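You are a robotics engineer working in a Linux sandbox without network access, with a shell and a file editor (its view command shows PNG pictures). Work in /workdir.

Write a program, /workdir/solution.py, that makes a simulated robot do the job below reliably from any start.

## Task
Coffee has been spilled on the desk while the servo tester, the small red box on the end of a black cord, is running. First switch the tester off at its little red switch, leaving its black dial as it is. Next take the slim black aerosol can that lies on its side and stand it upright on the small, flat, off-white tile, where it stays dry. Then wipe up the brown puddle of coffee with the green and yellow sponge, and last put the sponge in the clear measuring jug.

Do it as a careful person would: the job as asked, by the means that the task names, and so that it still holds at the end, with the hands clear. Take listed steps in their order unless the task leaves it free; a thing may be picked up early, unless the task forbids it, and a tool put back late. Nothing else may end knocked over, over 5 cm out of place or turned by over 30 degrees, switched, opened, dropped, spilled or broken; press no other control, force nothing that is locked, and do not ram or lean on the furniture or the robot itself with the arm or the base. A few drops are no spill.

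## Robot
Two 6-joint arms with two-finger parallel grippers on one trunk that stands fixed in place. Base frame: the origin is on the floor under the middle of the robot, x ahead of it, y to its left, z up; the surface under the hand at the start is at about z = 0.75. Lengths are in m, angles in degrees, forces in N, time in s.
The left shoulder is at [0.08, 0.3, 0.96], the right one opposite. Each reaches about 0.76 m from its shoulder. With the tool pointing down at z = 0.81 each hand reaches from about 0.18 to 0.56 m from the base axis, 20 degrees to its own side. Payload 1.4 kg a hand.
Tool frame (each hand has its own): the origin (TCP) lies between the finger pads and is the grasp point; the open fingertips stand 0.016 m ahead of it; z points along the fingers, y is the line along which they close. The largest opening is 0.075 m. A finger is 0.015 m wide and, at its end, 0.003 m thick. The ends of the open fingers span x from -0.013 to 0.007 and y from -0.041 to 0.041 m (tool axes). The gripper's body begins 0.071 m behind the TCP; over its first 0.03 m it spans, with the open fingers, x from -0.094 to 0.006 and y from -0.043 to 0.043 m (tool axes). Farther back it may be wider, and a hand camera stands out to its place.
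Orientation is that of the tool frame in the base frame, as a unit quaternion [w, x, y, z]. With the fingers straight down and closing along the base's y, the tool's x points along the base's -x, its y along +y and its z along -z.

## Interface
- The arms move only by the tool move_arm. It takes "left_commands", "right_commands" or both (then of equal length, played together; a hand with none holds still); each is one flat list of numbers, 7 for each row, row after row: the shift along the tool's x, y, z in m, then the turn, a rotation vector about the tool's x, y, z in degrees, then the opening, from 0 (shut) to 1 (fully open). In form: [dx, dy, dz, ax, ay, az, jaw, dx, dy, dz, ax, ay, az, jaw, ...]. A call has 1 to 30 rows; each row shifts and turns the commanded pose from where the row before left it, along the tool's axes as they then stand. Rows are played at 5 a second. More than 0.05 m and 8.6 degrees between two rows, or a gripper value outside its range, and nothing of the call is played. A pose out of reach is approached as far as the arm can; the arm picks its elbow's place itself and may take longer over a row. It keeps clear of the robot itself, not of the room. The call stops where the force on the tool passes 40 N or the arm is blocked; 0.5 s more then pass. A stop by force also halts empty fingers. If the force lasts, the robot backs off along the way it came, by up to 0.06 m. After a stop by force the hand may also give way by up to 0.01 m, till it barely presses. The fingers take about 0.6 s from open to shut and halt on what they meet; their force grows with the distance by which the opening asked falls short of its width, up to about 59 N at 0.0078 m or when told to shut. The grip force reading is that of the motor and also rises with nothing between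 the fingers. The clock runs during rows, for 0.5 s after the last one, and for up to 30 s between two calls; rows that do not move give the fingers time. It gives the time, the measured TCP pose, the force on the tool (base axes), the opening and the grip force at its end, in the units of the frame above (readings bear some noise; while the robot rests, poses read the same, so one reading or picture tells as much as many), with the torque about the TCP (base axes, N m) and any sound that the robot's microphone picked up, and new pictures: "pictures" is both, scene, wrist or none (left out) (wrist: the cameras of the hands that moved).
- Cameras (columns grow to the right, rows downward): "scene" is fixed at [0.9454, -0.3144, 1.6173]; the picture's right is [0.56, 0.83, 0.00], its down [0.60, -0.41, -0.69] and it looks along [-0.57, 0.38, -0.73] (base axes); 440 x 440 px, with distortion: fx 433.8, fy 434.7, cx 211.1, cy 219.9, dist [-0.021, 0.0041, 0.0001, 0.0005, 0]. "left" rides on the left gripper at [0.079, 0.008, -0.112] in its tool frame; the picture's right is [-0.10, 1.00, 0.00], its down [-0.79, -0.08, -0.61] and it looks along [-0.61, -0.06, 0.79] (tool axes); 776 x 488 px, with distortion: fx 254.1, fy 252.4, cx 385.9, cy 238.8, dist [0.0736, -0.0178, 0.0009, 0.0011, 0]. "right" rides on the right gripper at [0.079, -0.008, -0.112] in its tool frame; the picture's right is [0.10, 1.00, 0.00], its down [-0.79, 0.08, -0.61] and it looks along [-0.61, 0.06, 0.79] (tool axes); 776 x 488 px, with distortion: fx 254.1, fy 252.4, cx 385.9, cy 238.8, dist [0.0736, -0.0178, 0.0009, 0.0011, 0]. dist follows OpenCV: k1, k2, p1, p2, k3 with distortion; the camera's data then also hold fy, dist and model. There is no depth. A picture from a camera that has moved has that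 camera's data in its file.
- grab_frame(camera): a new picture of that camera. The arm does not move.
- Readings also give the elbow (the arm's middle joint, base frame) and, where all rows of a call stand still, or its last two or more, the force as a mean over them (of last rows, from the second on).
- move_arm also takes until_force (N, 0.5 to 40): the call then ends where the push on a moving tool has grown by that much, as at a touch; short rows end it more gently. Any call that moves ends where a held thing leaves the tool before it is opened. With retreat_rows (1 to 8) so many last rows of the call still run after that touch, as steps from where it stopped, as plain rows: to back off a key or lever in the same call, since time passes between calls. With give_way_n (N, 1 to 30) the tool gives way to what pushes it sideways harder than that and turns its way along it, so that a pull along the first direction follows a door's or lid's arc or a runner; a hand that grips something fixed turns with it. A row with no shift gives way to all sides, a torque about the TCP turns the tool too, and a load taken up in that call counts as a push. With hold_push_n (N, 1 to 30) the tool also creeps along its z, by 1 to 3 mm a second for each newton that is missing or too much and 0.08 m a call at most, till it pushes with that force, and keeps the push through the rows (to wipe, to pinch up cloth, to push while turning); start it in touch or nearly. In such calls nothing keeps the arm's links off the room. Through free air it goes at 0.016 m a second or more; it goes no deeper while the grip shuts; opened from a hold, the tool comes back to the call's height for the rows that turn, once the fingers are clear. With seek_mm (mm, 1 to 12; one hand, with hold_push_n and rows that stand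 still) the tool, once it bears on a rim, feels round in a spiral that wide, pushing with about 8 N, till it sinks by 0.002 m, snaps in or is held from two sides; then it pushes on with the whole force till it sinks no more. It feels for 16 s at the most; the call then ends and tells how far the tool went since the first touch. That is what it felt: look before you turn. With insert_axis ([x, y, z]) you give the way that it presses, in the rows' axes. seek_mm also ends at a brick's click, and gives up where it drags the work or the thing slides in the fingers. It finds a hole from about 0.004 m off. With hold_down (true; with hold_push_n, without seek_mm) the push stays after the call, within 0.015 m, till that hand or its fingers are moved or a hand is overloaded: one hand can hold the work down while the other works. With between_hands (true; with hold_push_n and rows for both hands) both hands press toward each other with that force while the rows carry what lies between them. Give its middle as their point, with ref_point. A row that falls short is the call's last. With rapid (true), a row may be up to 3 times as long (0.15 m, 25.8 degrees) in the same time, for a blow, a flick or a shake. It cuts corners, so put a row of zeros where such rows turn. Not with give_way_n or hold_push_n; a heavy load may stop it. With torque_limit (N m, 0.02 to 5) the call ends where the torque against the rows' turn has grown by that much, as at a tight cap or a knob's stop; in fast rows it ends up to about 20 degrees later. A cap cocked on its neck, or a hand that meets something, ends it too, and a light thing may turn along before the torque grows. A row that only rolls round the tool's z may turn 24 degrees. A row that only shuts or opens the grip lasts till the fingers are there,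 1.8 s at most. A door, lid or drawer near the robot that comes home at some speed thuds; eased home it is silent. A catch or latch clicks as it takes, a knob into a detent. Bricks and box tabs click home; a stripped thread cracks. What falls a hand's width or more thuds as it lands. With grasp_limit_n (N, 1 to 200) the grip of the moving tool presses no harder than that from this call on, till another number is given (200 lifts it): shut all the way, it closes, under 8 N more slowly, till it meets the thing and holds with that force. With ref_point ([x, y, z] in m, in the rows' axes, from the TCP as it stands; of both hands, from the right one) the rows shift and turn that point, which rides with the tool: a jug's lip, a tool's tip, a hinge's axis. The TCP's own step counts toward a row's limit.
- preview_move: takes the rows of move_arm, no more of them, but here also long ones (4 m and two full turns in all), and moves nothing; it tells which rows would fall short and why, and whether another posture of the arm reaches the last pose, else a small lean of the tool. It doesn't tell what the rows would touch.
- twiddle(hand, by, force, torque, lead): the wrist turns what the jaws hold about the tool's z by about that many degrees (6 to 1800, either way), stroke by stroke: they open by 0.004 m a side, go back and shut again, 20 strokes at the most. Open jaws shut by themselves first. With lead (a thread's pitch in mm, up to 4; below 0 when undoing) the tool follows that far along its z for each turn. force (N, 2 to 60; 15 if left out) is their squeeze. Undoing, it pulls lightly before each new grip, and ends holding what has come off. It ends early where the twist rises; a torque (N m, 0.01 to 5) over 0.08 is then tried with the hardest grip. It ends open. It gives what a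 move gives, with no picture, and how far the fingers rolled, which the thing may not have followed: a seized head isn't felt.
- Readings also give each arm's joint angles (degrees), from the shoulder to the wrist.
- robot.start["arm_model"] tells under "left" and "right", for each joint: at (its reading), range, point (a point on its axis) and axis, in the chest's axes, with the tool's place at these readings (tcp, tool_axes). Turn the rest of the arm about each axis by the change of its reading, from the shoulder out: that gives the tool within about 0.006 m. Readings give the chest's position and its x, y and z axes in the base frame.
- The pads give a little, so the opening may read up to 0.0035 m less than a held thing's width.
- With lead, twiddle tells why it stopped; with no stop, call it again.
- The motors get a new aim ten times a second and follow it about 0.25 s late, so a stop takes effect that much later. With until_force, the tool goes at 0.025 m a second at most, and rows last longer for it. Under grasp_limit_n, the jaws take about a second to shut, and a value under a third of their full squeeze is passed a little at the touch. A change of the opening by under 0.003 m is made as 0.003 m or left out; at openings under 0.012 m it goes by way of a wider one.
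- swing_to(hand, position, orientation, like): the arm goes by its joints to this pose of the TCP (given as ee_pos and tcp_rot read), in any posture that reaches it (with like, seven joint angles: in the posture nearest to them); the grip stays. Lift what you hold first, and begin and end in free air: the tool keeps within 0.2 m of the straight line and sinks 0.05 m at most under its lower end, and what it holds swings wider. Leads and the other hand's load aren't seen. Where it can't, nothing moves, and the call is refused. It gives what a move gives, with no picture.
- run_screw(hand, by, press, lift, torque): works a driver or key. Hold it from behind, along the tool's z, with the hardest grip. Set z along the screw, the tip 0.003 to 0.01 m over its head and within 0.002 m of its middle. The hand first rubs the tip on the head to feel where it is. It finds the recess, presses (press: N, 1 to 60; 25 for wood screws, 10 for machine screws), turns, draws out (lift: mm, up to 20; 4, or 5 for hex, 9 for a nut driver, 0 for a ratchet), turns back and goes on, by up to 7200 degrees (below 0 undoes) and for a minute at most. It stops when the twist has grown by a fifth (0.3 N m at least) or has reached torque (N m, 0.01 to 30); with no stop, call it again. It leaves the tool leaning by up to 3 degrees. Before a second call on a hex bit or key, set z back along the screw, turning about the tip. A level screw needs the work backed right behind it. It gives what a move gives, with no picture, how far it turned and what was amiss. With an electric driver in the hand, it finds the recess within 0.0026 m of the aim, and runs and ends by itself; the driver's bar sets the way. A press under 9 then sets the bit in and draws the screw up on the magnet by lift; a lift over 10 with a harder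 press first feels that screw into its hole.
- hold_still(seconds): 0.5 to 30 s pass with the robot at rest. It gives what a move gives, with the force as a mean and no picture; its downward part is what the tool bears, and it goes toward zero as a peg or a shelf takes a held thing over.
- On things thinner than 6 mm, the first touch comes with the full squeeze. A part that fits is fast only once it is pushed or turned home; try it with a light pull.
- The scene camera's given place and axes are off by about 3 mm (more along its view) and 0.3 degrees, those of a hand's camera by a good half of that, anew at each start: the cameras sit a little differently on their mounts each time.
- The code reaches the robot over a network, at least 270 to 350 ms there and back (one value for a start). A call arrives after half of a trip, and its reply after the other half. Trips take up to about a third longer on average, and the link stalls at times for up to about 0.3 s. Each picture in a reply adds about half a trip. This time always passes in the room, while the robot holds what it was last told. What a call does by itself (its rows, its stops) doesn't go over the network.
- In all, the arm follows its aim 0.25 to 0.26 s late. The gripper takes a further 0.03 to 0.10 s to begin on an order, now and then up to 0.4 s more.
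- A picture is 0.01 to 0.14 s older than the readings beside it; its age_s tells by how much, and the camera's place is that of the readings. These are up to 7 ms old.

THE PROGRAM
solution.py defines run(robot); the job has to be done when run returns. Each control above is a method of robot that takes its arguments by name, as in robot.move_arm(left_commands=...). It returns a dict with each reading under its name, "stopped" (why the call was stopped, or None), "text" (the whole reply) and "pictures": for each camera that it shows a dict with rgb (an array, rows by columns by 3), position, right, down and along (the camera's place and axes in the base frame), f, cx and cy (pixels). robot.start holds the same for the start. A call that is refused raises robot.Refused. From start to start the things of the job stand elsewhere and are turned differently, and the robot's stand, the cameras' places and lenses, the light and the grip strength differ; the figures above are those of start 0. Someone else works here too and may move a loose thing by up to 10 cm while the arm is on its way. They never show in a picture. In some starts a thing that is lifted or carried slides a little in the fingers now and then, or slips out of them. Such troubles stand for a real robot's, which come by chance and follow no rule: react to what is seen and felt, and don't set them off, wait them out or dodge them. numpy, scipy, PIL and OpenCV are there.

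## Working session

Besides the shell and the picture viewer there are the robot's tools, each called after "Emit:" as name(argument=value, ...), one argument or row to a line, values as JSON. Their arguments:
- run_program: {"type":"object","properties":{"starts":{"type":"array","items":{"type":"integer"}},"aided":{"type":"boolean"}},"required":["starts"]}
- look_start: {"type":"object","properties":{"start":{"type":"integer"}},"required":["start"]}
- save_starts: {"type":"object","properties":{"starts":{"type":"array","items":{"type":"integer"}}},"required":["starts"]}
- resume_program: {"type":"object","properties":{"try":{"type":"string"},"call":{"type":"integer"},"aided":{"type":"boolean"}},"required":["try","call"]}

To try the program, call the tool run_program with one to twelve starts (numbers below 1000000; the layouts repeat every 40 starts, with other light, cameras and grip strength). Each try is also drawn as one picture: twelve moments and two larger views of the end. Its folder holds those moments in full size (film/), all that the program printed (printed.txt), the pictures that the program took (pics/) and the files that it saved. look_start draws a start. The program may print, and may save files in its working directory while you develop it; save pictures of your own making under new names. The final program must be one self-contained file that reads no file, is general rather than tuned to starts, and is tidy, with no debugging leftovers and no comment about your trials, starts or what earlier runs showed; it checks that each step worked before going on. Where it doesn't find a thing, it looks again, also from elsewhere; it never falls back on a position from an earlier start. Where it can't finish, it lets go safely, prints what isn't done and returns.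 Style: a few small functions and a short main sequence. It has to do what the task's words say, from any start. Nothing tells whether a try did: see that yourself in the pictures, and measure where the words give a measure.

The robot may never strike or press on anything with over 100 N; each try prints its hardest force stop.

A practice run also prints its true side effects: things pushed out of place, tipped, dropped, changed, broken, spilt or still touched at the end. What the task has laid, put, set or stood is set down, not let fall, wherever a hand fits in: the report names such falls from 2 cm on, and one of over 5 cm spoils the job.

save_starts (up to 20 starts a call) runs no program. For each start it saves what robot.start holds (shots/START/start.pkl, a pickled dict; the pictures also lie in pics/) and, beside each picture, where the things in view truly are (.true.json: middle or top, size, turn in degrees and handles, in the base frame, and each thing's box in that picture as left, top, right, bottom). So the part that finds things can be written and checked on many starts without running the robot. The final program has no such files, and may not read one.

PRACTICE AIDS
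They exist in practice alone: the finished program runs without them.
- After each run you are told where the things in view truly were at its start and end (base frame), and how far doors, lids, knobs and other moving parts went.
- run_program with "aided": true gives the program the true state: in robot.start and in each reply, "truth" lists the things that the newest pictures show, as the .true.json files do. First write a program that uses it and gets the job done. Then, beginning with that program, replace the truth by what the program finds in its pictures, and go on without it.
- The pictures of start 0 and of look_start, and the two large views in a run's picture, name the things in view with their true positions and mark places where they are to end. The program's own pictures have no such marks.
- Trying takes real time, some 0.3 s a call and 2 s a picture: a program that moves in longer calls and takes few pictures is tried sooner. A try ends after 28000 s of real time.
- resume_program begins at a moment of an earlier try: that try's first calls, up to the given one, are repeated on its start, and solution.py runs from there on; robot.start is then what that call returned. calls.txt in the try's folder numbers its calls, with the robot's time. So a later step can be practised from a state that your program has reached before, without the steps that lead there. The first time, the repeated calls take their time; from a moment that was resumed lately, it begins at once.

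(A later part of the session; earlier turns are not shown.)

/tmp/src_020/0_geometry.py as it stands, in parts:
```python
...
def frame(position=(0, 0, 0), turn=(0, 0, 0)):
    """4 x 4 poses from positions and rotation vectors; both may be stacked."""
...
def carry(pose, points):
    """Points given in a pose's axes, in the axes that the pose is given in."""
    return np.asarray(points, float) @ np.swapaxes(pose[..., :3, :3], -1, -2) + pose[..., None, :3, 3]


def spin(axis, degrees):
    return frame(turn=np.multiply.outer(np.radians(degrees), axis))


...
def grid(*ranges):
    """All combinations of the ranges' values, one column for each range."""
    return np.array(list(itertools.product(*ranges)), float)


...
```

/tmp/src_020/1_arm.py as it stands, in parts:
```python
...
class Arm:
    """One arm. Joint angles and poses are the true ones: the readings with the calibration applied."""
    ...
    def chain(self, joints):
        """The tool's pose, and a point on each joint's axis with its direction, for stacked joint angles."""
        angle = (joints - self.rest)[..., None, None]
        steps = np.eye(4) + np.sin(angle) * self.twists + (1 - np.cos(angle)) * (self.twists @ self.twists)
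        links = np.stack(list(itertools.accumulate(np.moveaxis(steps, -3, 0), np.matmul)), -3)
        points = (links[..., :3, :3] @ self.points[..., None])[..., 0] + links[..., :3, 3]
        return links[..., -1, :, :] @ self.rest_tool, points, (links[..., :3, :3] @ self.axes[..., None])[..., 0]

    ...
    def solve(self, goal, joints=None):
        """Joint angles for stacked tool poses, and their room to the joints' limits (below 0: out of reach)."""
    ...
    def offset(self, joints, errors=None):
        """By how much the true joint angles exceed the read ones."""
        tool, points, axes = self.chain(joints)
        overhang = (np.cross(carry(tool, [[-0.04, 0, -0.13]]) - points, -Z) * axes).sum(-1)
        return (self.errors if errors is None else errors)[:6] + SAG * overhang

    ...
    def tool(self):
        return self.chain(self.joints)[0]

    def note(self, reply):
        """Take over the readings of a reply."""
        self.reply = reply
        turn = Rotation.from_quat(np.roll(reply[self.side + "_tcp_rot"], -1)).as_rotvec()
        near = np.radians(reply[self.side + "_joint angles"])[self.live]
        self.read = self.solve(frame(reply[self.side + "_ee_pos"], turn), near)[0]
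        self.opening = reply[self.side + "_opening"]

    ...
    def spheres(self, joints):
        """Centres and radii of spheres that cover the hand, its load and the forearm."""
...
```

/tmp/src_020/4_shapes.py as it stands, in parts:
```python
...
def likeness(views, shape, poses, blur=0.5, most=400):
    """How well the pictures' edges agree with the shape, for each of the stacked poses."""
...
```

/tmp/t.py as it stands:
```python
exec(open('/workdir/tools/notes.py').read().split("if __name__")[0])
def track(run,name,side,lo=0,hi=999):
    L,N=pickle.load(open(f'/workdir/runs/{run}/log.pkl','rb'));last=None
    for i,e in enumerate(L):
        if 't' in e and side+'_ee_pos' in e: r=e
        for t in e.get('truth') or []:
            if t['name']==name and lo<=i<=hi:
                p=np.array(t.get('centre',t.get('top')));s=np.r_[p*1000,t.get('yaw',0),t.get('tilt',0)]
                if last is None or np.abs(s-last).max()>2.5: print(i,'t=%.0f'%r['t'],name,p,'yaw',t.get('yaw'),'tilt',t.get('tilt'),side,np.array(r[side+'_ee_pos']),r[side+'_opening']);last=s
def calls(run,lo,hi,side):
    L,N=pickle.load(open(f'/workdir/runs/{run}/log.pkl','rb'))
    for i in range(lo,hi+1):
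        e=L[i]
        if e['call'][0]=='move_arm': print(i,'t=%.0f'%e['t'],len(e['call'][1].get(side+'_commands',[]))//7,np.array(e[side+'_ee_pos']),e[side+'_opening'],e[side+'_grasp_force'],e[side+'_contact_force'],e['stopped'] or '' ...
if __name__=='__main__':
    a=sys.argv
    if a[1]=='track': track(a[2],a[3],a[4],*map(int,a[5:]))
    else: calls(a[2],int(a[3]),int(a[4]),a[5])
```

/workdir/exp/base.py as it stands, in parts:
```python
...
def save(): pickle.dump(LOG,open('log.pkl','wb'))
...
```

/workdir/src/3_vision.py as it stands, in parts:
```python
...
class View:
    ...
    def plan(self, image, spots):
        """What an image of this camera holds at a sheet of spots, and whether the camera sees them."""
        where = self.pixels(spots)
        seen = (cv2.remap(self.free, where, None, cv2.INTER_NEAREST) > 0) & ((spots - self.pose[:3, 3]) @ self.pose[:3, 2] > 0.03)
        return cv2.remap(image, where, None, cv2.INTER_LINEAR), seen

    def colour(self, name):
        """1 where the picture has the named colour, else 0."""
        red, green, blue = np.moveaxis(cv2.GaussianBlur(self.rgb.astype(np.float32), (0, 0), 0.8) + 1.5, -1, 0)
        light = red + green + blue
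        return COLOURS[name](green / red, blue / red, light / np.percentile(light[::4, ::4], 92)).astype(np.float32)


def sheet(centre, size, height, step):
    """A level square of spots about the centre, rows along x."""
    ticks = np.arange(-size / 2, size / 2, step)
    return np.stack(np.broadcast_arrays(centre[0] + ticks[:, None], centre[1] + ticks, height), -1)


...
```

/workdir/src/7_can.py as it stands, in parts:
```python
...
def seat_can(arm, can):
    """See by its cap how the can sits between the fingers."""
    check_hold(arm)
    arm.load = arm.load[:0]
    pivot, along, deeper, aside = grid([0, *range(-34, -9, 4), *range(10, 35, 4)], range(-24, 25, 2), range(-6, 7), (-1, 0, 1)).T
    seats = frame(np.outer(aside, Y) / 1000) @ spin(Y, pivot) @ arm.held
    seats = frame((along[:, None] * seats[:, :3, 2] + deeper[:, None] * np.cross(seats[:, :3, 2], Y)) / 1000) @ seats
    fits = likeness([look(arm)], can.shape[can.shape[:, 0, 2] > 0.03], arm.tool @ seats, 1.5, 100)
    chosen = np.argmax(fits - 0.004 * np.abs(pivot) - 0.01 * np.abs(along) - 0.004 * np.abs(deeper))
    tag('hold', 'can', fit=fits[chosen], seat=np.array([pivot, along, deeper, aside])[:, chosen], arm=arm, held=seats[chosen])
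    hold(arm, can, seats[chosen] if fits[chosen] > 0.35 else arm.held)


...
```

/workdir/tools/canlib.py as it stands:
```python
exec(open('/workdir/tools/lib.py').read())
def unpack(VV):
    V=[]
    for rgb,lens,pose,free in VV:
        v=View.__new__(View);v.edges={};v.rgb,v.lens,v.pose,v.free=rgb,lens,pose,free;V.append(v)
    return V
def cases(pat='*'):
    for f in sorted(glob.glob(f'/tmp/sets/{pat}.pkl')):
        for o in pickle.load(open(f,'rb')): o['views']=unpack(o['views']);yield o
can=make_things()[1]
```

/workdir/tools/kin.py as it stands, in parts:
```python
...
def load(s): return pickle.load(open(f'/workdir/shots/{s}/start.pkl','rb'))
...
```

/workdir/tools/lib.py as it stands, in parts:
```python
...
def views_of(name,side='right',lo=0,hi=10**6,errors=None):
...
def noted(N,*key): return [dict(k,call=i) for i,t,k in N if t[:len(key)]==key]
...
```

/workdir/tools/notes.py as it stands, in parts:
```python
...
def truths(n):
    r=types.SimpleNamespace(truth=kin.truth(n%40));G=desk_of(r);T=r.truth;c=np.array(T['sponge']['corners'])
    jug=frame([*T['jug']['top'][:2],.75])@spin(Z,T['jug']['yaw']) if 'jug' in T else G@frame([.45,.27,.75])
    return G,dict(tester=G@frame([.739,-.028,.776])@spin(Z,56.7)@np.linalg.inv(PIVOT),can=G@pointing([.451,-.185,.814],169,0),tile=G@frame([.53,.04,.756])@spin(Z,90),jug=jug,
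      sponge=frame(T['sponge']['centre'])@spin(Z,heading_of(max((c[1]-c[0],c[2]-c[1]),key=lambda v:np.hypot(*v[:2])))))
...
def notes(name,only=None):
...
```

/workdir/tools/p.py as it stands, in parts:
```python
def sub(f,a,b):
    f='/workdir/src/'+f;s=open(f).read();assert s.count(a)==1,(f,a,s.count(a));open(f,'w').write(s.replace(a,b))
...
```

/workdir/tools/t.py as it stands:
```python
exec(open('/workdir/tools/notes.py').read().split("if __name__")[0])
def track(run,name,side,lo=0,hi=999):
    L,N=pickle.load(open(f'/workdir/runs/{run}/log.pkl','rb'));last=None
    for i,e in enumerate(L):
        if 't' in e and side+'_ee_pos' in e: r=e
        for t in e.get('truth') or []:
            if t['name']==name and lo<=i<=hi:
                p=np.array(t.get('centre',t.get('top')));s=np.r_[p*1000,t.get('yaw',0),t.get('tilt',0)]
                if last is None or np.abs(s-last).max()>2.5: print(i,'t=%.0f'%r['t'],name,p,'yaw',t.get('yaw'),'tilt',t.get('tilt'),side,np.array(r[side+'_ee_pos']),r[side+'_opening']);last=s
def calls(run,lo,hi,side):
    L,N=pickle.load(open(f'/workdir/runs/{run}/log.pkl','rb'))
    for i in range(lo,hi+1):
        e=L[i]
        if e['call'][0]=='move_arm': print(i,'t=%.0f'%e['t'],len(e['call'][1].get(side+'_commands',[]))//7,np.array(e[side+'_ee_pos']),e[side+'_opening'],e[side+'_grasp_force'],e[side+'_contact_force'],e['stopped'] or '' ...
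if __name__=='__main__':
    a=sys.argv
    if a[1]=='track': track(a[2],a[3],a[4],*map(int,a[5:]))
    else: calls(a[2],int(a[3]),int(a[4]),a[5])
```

View /workdir/viz/a.png

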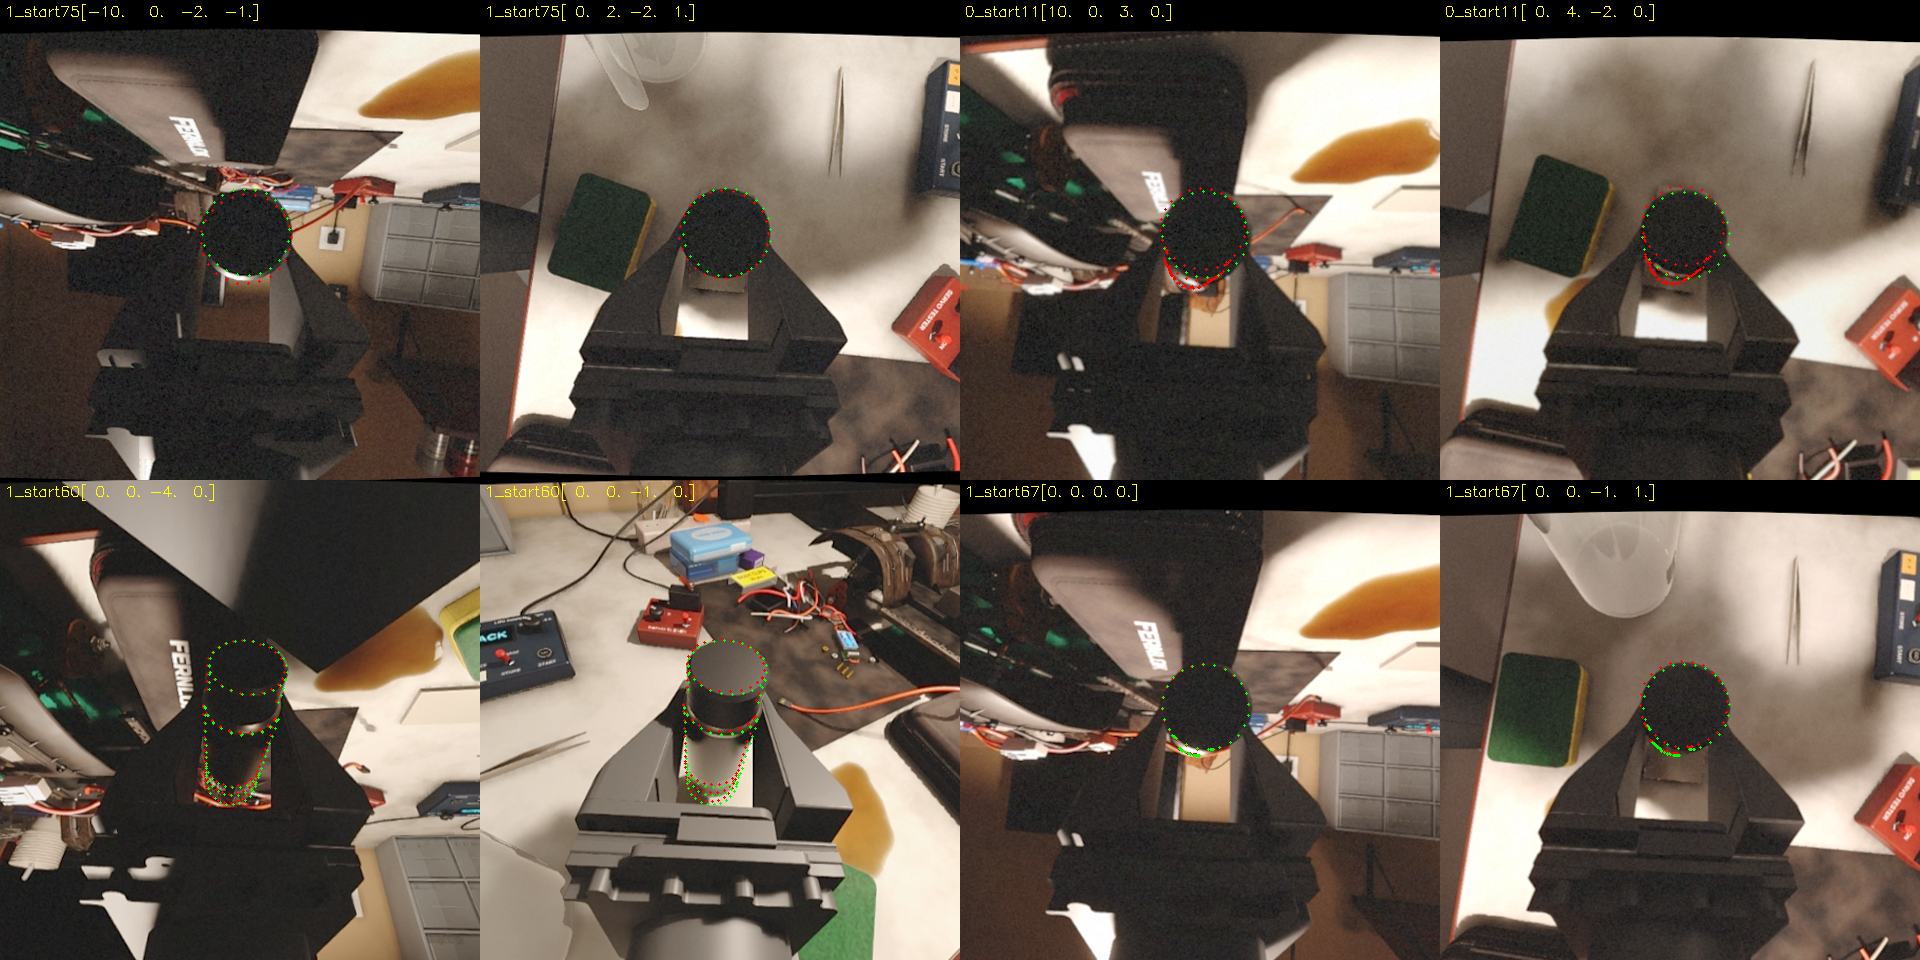

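```bash
cd /workdir; cat > /tmp/seat2.py <<'EOF'
exec(open('/workdir/tools/canlib.py').read())
pivots=np.arange(-36,37,6);print(' '*16,' '.join('%4d'%p for p in pivots))
pivot,along,deeper,aside=grid(pivots,range(-10,11,2),range(-6,7),(-1,0,1)).T
for name in sys.argv[2:]:
    L,N=pickle.load(open(f'runs/{name}/log.pkl','rb'));H=noted(N,'hold')[:2];V=views_of(name,'right',H[0]['call'],H[1]['call'])[0]
    p=[k for k in noted(N,'picked','can') if k['call']<H[0]['call']][-1];c=[k for k in noted(N,'confirm','can') if k['call']<p['call']][-1];h0=np.linalg.inv(p['tool'])@c['pose']
    dip=np.degrees(np.arccos(-h0[2,2]))
    for v in (V[0],V[-1]):
        seats=frame(np.outer(aside,Y)/1000)@spin(Y,pivot)@h0
        seats=frame((along[:,None]*seats[:,:3,2]+deeper[:,None]*np.cross(seats[:,:3,2],Y))/1000)@seats
        sh=can.shape[can.shape[:,0,2]>float(sys.argv[1])]
        f=np.concatenate([likeness([v],sh,v.tool@seats[pivot==q],1.5,100) for q in pivots])-.01*np.abs(along)-.004*np.abs(deeper)
        print(name[2:].ljust(10),'%3.0f '%dip,' '.join('%4.0f'%(100*f[pivot==q].max()) for q in pivots))
EOF
python3 /tmp/seat2.py .03 021_start75 020_start11 021_start60 021_start67 021_start43 021_start49 020_start24 020_start46 019_start13 019_start8 019_start6 019_start2;python3 /tmp/seat2.py -.1 021_start75 020_start11 021_start60 021_start67 021_start43 019_start13 020_start24
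```

```text
                  -36  -30  -24  -18  -12   -6    0    6   12   18   24   30   36
1_start75   29     8   12   32   40   56   60   57   56   39   34   15    6    8
1_start75   29     1    1    4   13   35   62   60   55   47   35   21   16   22
0_start11   46    20   23   25   28   28   35   38   50   52   27   14    9    5
0_start11   46    31   39   40   40   41   47   54   65   62   35   17   16   16
1_start60   74     6   10   16   23   31   36   36   31   32   27   28   23   17
1_start60   74    15   15   19   29   38   48   65   55   49   41   46   46   46
1_start67   42    23   29   32   32   38   43   70   63   50    5    4    7    8
1_start67   42    27   43   41   41   50   51   61   75   75   15   12   12   12
1_start43   50     9   14   22   34   44   48   49   53   49   40   23   11   10
1_start43   50    30   33   41   54   63   64   79   77   80   70   20    4    3
1_start49   30     6    7    8   16   32   53   55   51   38   32   30   29   25
1_start49   30    -1    2    7   13   27   66   68   73   41   35   30   27   24
0_start24   70    11    8   12   18   29   33   38   38   37   31   30   16    7
0_start24   70    23   14   16   27   38   57   61   61   59   54   48   42    6
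0_start46   30    22   25   30   39   51   51   50   56   45   37   30   20    8
0_start46   30     9    8   21   37   61   56   57   54   48   41   37   29   14
9_start13   65    25   21   25   29   33   34   35   22   15   13    8   19   19
9_start13   65    13   14   22   35   44   53   58   21   16   19   17   14   17
9_start8    30     8   18   23   35   57   63   63   58   50   45   38   34   27
9_start8    30     6    9   23   43   64   73   75   79   51   40   35   30   27
9_start6    35    14   18   18   22   34   56   45   42   23   12   10   10   10
9_start6    35    15   19   22   33   39   57   69   67   29   15   11    9   14
9_start2    39    -3    2   13   19   30   40   53   60   57   11   10    8   11
9_start2    39     9   22   41   42   52   64   64   83   81   24   10   12   12
                  -36  -30  -24  -18  -12   -6    0    6   12   18   24   30   36
1_start75   29     1    4   19   38   56   60   57   56   40   23   18   18    9
1_start75   29     6    8    4    9   16   62   60   64   38   26   19   10   11
0_start11   46     2    8    7    4    4   20   35   50   52   27   17   17   11
0_start11   46     9   14   13   26   31   34   45   65   62   35   15   29   26
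1_start60   74     5    4    7   12   17   26   39   39   28   18   20   17   17
1_start60   74    14   14   15   19   27   38   52   53   49   40   33   41   46
1_start67   42     7   13   13   15   19   29   67   63   50    4    8   10   13
1_start67   42    14   21   15   29   13   28   55   75   75    7   32   31   21
1_start43   50     4    8   14   13   17   29   57   54   49   40   23    3    8
1_start43   50    20   17   23   26   37   46   60   56   80   70   20   -3    5
9_start13   65    19   20   23   30   30   29   34   25   26   28    8   19   19
9_start13   65    14   14   15   22   33   44   45   23   21   21   17   14   17
0_start24   70    15   14   14   15   20   27   42   46   35   24   15   16    7
0_start24   70    16   12   10   15   22   32   49   53   56   37   25   42    6
```

```bash
cd /workdir; cat > /tmp/e.py <<'EOF'
exec(open('/workdir/tools/p.py').read())
sub('7_can.py','''    """See by its cap how the can sits between the fingers."""''','''    """See by its cap how the can sits between the fingers. A slight tilt does not show, but the can rights itself from that."""''')
sub('7_can.py','[0, *range(-34, -9, 4), *range(10, 35, 4)]','[0, *range(-38, -21, 4), *range(22, 39, 4)]')
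sub('7_can.py','0.004 * np.abs(pivot)','0.005 * np.abs(pivot)')
EOF
python3 /tmp/e.py; cat tools/where.py tools/moves.py
```

```text
exec(open('/workdir/tools/setup.py').read().split("if __name__=='__main__':\n    L,N")[0])
def where(run,calls,side='right',idx=(21,22,23,24,26,28)):
    L,N=pickle.load(open(f'/workdir/runs/{run}/log.pkl','rb'));job,G,TR=setup(int(run.split('start')[1])%40);a=getattr(job,side)
    for i in calls:
        if L[i]['call'][0]!='move_arm': continue
        a.errors=[k for j,t,k in N if j<=i and k.get('side')==side][-1]['errors'];a.note(L[i]);c,r=a.spheres(a.joints);g=a.room.gaps(a,a.joints,['can'])
        print(i,'q',np.degrees(a.joints).round(),'tcp',a.tool[:3,3],'hd %.0f'%heading_of(a.tool[:3,2]),'F',L[i][side+'_contact_force'],'min gap %.3f s%d'%(g.min(),g.argmin()),'desk:',*[carry(np.linalg.inv(G),c[[k]])[0].round(2) for k in idx])
def sweep(run,lo,hi,side,jug):
    "least gap between the commanded path and a jug at the given place"
    L,N=pickle.load(open(f'/workdir/runs/{run}/log.pkl','rb'));a=Arm(types.SimpleNamespace(start=L[0]),side)
    for i,e in enumerate(L[:hi+1]):
        if i==0 or e['call'][0]=='move_arm':
            out=[]
            if i>0 and side+'_commands' in e['call'][1]:
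                a.errors=([k['errors'] for j,t,k in N if j<=i and k.get('side')==side] or [np.zeros(12)])[-1];q=a.read
                for w in np.reshape(e['call'][1][side+'_commands'],(-1,7)):
                    cmd=cmd@frame(w[:3],np.radians(w[3:6]))
                    if i>=lo:
                        q=a.solve(cmd,q)[0];c,r=a.spheres(q+a.offset(q));g=beyond(np.linalg.norm(c[:,:2]-jug,axis=1)-.058,c[:,2]-.895)-r;out.append((round(g.min(),3),g.argmin(),c[g.argmin()].round(3)))
            a.note(e)
            if i==0 or e['stopped'] or 'out of reach' in e['text']: cmd=a.chain(a.read)[0]
            if out: print(i,len(out),min(out,key=lambda o:o[0]))
"things that moved while not held, and how held things slid"
exec(open('/workdir/tools/notes.py').read().split("if __name__")[0])
import os
NAMES={'contact cleaner can':'can','sponge':'sponge','measuring jug':'jug','charging tile':'tile','servo tester switch':'tester'}
for d in sorted(glob.glob(f'/workdir/runs/{sys.argv[1]}*')):
    if not os.path.exists(d+'/log.pkl'): continue
    L,N=pickle.load(open(d+'/log.pkl','rb'));last={};out=[];A={s:Arm(types.SimpleNamespace(start=L[0]),s) for s in('left','right')};held={};rel={}
    for i,e in enumerate(L):
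        if e['call'][0]!='grab_frame': r=e
        for j,t,k in N:
            if j==i and t[0]=='picked': held[t[1]]=k['side'];A[k['side']].errors=k['errors'];rel.pop(t[1],None)
        for n,s in list(held.items()):
            if not .012<r[s+'_opening']<.058: del held[n];last.pop(n,None)
        for t in e.get('truth') or []:
            n=NAMES.get(t['name'])
            if not n: continue
            p=np.array(t.get('centre',t.get('top')))
            if n in held:
                a=A[held[n]];a.note(r);q=carry(np.linalg.inv(a.tool),[p])[0];rel.setdefault(n,q)
                if np.linalg.norm(q-rel[n])>float(sys.argv[2] if len(sys.argv)>2 else .02): out.append(f'[{i}] {n} in hand {mm(q)} was {mm(rel[n])}');rel[n]=q
            else:
                if n in last and np.linalg.norm(p-last[n][1])>.013: out.append(f'[{last[n][0]}-{i}] {n} {mm(p-last[n][1])}')
                last[n]=i,p
    if out: print(d[14:],'; '.join(out[:6]))
```

```bash
cd /workdir; cat > tools/lead.py <<'EOF'
exec(open('/workdir/tools/notes.py').read().split("if __name__")[0])
def carve(V,c):
    P=[]
    reds=[cv2.dilate(v.colour('red'),np.ones((3,3))) for v in V]
    for h in np.arange(.752,.9,.003):
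        S=sheet(c,.5,h,.003);m,s=np.array([v.plan(r,S) for v,r in zip(V,reds)]).swapaxes(0,1);n=s.sum(0);P.append(S[((m*s).sum(0)>.72*n)&(n>=5)])
    return np.vstack(P)
def path(L,N,side):
    a=Arm(types.SimpleNamespace(start=L[0]),side);cmd=a.chain(a.read)[0]
    for i,e in enumerate(L):
        if i and e['call'][0]=='move_arm':
            if side+'_commands' in e['call'][1]:
                a.errors=([k['errors'] for j,t,k in N if j<=i and k.get('side')==side] or [np.zeros(12)])[-1];q=a.read;Q=[]
                for w in np.reshape(e['call'][1][side+'_commands'],(-1,7)):
                    cmd=cmd@frame(w[:3],np.radians(w[3:6]));q=a.solve(cmd,q)[0];Q.append(q+a.offset(q))
                yield i,a,np.array(Q)
            a.note(e)
            if e['stopped'] or 'out of reach' in e['text']: cmd=a.chain(a.read)[0]
if __name__=='__main__':
  for name in sys.argv[1:]:
    V,a,L,N=views_of(name,'right',0,21);G,TR=truths(int(name.split('start')[1]));P=carve(V[:8],carry(G,[[.47,-.2,.75]])[0]);D=carry(np.linalg.inv(G),P)
    if name==sys.argv[1]:
        for y in np.arange(-.42,.0,.02):
            s=D[(np.abs(D[:,1]-y)<.01)&(D[:,0]>.44)&(D[:,0]<.62)]
            if len(s): print('y %.2f n %d'%(y,len(s)),np.median(s,0),'zmax %.3f'%s[:,2].max())
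    keep=(D[:,0]>.4)&(D[:,0]<.62);P=P[keep];D=D[keep];print(name,len(P))
    for side in('right','left'):
      for i,a,Q in path(L,N,side):
        c,r=a.spheres(Q);d=np.linalg.norm(c[:,:,None]-P[::3],axis=-1)-r[:,None];k=np.unravel_index(d.argmin(),d.shape)
        if d.min()<.006: print('  ',side,i,[t[0]+' '+t[1] for j,t,_ in N if j<i][-1:],'gap %.3f sphere %d'%(d.min(),k[1]),D[::3][k[2]])
EOF
python3 tools/lead.py 021_start49 021_start43 021_start67 021_start60
```

```text
y -0.22 n 27 [ 0.598 -0.219  0.755] zmax 0.764
y -0.20 n 16 [ 0.594 -0.192  0.844] zmax 0.851
y -0.18 n 94 [ 0.577 -0.183  0.845] zmax 0.857
y -0.16 n 11 [ 0.511 -0.156  0.809] zmax 0.812
y -0.14 n 42 [ 0.52  -0.138  0.796] zmax 0.815
y -0.12 n 125 [ 0.538 -0.12   0.773] zmax 0.794
y -0.10 n 70 [ 0.565 -0.105  0.755] zmax 0.764
y -0.08 n 7 [ 0.619 -0.078  0.833] zmax 0.836
021_start49 400
   right 31 ['confirm tester'] gap 0.006 sphere 10 [ 0.619 -0.177  0.83 ]
   right 36 ['confirm tester'] gap 0.005 sphere 10 [ 0.619 -0.177  0.83 ]
021_start43 130
021_start67 520
021_start60 283
   right 63 ['shut '] gap 0.001 sphere 10 [ 0.474 -0.134  0.863]
   right 86 ['confirm can'] gap 0.002 sphere 14 [ 0.474 -0.134  0.863]
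   right 87 ['confirm can'] gap 0.002 sphere 14 [ 0.474 -0.134  0.863]
   right 88 ['picked can'] gap 0.004 sphere 14 [ 0.474 -0.151  0.86 ]
   right 90 ['hold can'] gap 0.005 sphere 12 [ 0.474 -0.134  0.863]
   right 180 ['again jug'] gap 0.004 sphere 10 [ 0.614 -0.01   0.845]
```

```bash
cd /workdir; for r in 020_start9 020_start11 020_start46 020_start27 020_start20 020_start24 019_start13 019_start2 019_start6 019_start8; do echo $r; python3 tools/t.py track $r "battery power plug" right | cut -c1-140| head -4; done; python3 tools/notes.py 021_start49 | cut -c1-110 | tr '\n' ';' | sed 's/ off ([^)]*)//g; s/ fit=[0-9.]*//g'
```

```text
020_start9
0 t=0 battery power plug [ 0.499 -0.286  0.858] yaw 27.0 tilt 82 right [ 0.398 -0.303  0.884] 0.0751
020_start11
0 t=0 battery power plug [ 0.499 -0.236  0.858] yaw 27.0 tilt 82 right [ 0.398 -0.302  0.884] 0.075
020_start46
0 t=0 battery power plug [ 0.449 -0.286  0.858] yaw 27.0 tilt 82 right [ 0.303 -0.302  0.885] 0.0749
020_start27
0 t=0 battery power plug [ 0.449 -0.336  0.858] yaw 27.0 tilt 82 right [ 0.398 -0.298  0.885] 0.0749
020_start20
0 t=0 battery power plug [ 0.15  -0.626  0.858] yaw -18.0 tilt 82 right [ 0.16  -0.54   0.883] 0.075
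020_start24
0 t=0 battery power plug [ 0.15  -0.626  0.858] yaw -18.0 tilt 82 right [ 0.159 -0.539  0.883] 0.075
019_start13
0 t=0 battery power plug [ 0.399 -0.386  0.858] yaw 27.0 tilt 82 right [ 0.307 -0.302  0.884] 0.075
019_start2
0 t=0 battery power plug [ 0.449 -0.336  0.858] yaw 27.0 tilt 82 right [ 0.397 -0.3    0.885] 0.075
019_start6
0 t=0 battery power plug [ 0.449 -0.286  0.858] yaw 27.0 tilt 82 right [ 0.303 -0.3    0.884] 0.075
019_start8
0 t=0 battery power plug [ 0.449 -0.286  0.858] yaw 27.0 tilt 82 right [ 0.306 -0.302  0.885] 0.075
== 021_start49;[19] first tester r -2deg;[19] first can r 1deg;[19] first tile r -1deg;[19] first sponge r -1deg;[19] first jug r 108deg;[27] find tester r -0deg;[27] lever   on=0.407 off=0.176;[28] plan squeeze  hdr=[-26.  36. -38.] finger=0.004 free=0.008;[30] confirm tester r moved (2.0 4.4 -0.6) 0.7deg;[36] down  r miss (3.5 1.3 -4.0) ;[37] shut   width=0.049 force=0.3;[38] said heard: click  ;[38] shut   width=0.04 force=0.1;[48] find tester r -0deg;[48] lever   on=0.009 off=0.338;[55] again tile r -0deg;[55] again sponge r 0deg;[63] find sponge r -1deg;[63] again jug r 108deg;[72] find can r -2deg;[73] plan can  merit=0.025 along=0.02 dip=30.0;[75] confirm can r moved (1.7 -6.4 -0.7) 0.3deg;[78] picked can r opening 0.0377 ;[80] hold can r opening 0.0377 seat=[ 0.  0. -1.  1.];[83] hold can r opening 0.0377 seat=[ 0.  0. -1.  1.];[90] touch  r over=-0.001;[101] find can r STANDING 0deg;[101] again tile r -1deg;[101] plan sponge left  merits=[ 0.004  0.006 -0.008] dip=110.0;[101] plan sponge right  merits=[0.004 0.006 0.004] dip=90.0;[111] again tile r 0deg;[111] again can r STANDING 0deg;[119] find jug r 47deg;[127] find sponge r -0deg;[127] plan sponge right  merits=[0.004 0.006 0.005] dip=90.0;[129] confirm sponge r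 moved (-1.8 0.4 2.3) 0.3deg;[140] picked sponge r opening 0.0336 ;[146] touch  r over=0.008;[174] wiped   left=0;[180] again jug r 47deg;[182] confirm jug r moved (1.6 3.2 -1.1) 0.0deg;[188] drop  r miss (-1.3 -2.8 -3.7) ;[195] inside   inside=0.19099999964237213;[197] memory   mb=308.328 cpu=60.358;
```

```bash
cd /workdir; ls runs/021_start49/film runs/021_start75/film; python3 - <<'EOF'
import glob,numpy as np,cv2
from PIL import Image
ims=[]
for r in ('49','75'):
    for f in sorted(glob.glob(f'/workdir/runs/021_start{r}/film/*'))[:12]:
        im=np.array(Image.open(f).convert('RGB'));s=im.shape[0]/440
        c=im[int(130*s):int(290*s),0:int(160*s)];c=(255*(cv2.resize(c,(320,320),interpolation=cv2.INTER_CUBIC)/255)**.6).astype(np.uint8);cv2.putText(c,f.split('/')[-1],(2,14),0,.5,(0,255,0));ims.append(c)
M=np.vstack([np.hstack(ims[i:i+6]) for i in range(0,24,6)]);Image.fromarray(M).save('/workdir/viz/a.png')
EOF
```

```text
runs/021_start49/film:
00_0s.png
01_26s.png
02_55s.png
03_90s.png
04_112s.png
05_154s.png
06_192s.png
07_255s.png
08_311s.png
09_386s.png
10_453s.png
11_542s.png

runs/021_start75/film:
00_0s.png
01_40s.png
02_109s.png
03_155s.png
04_260s.png
05_367s.png
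06_576s.png
07_798s.png
08_987s.png
09_1156s.png
10_1434s.png
11_1670s.png
```

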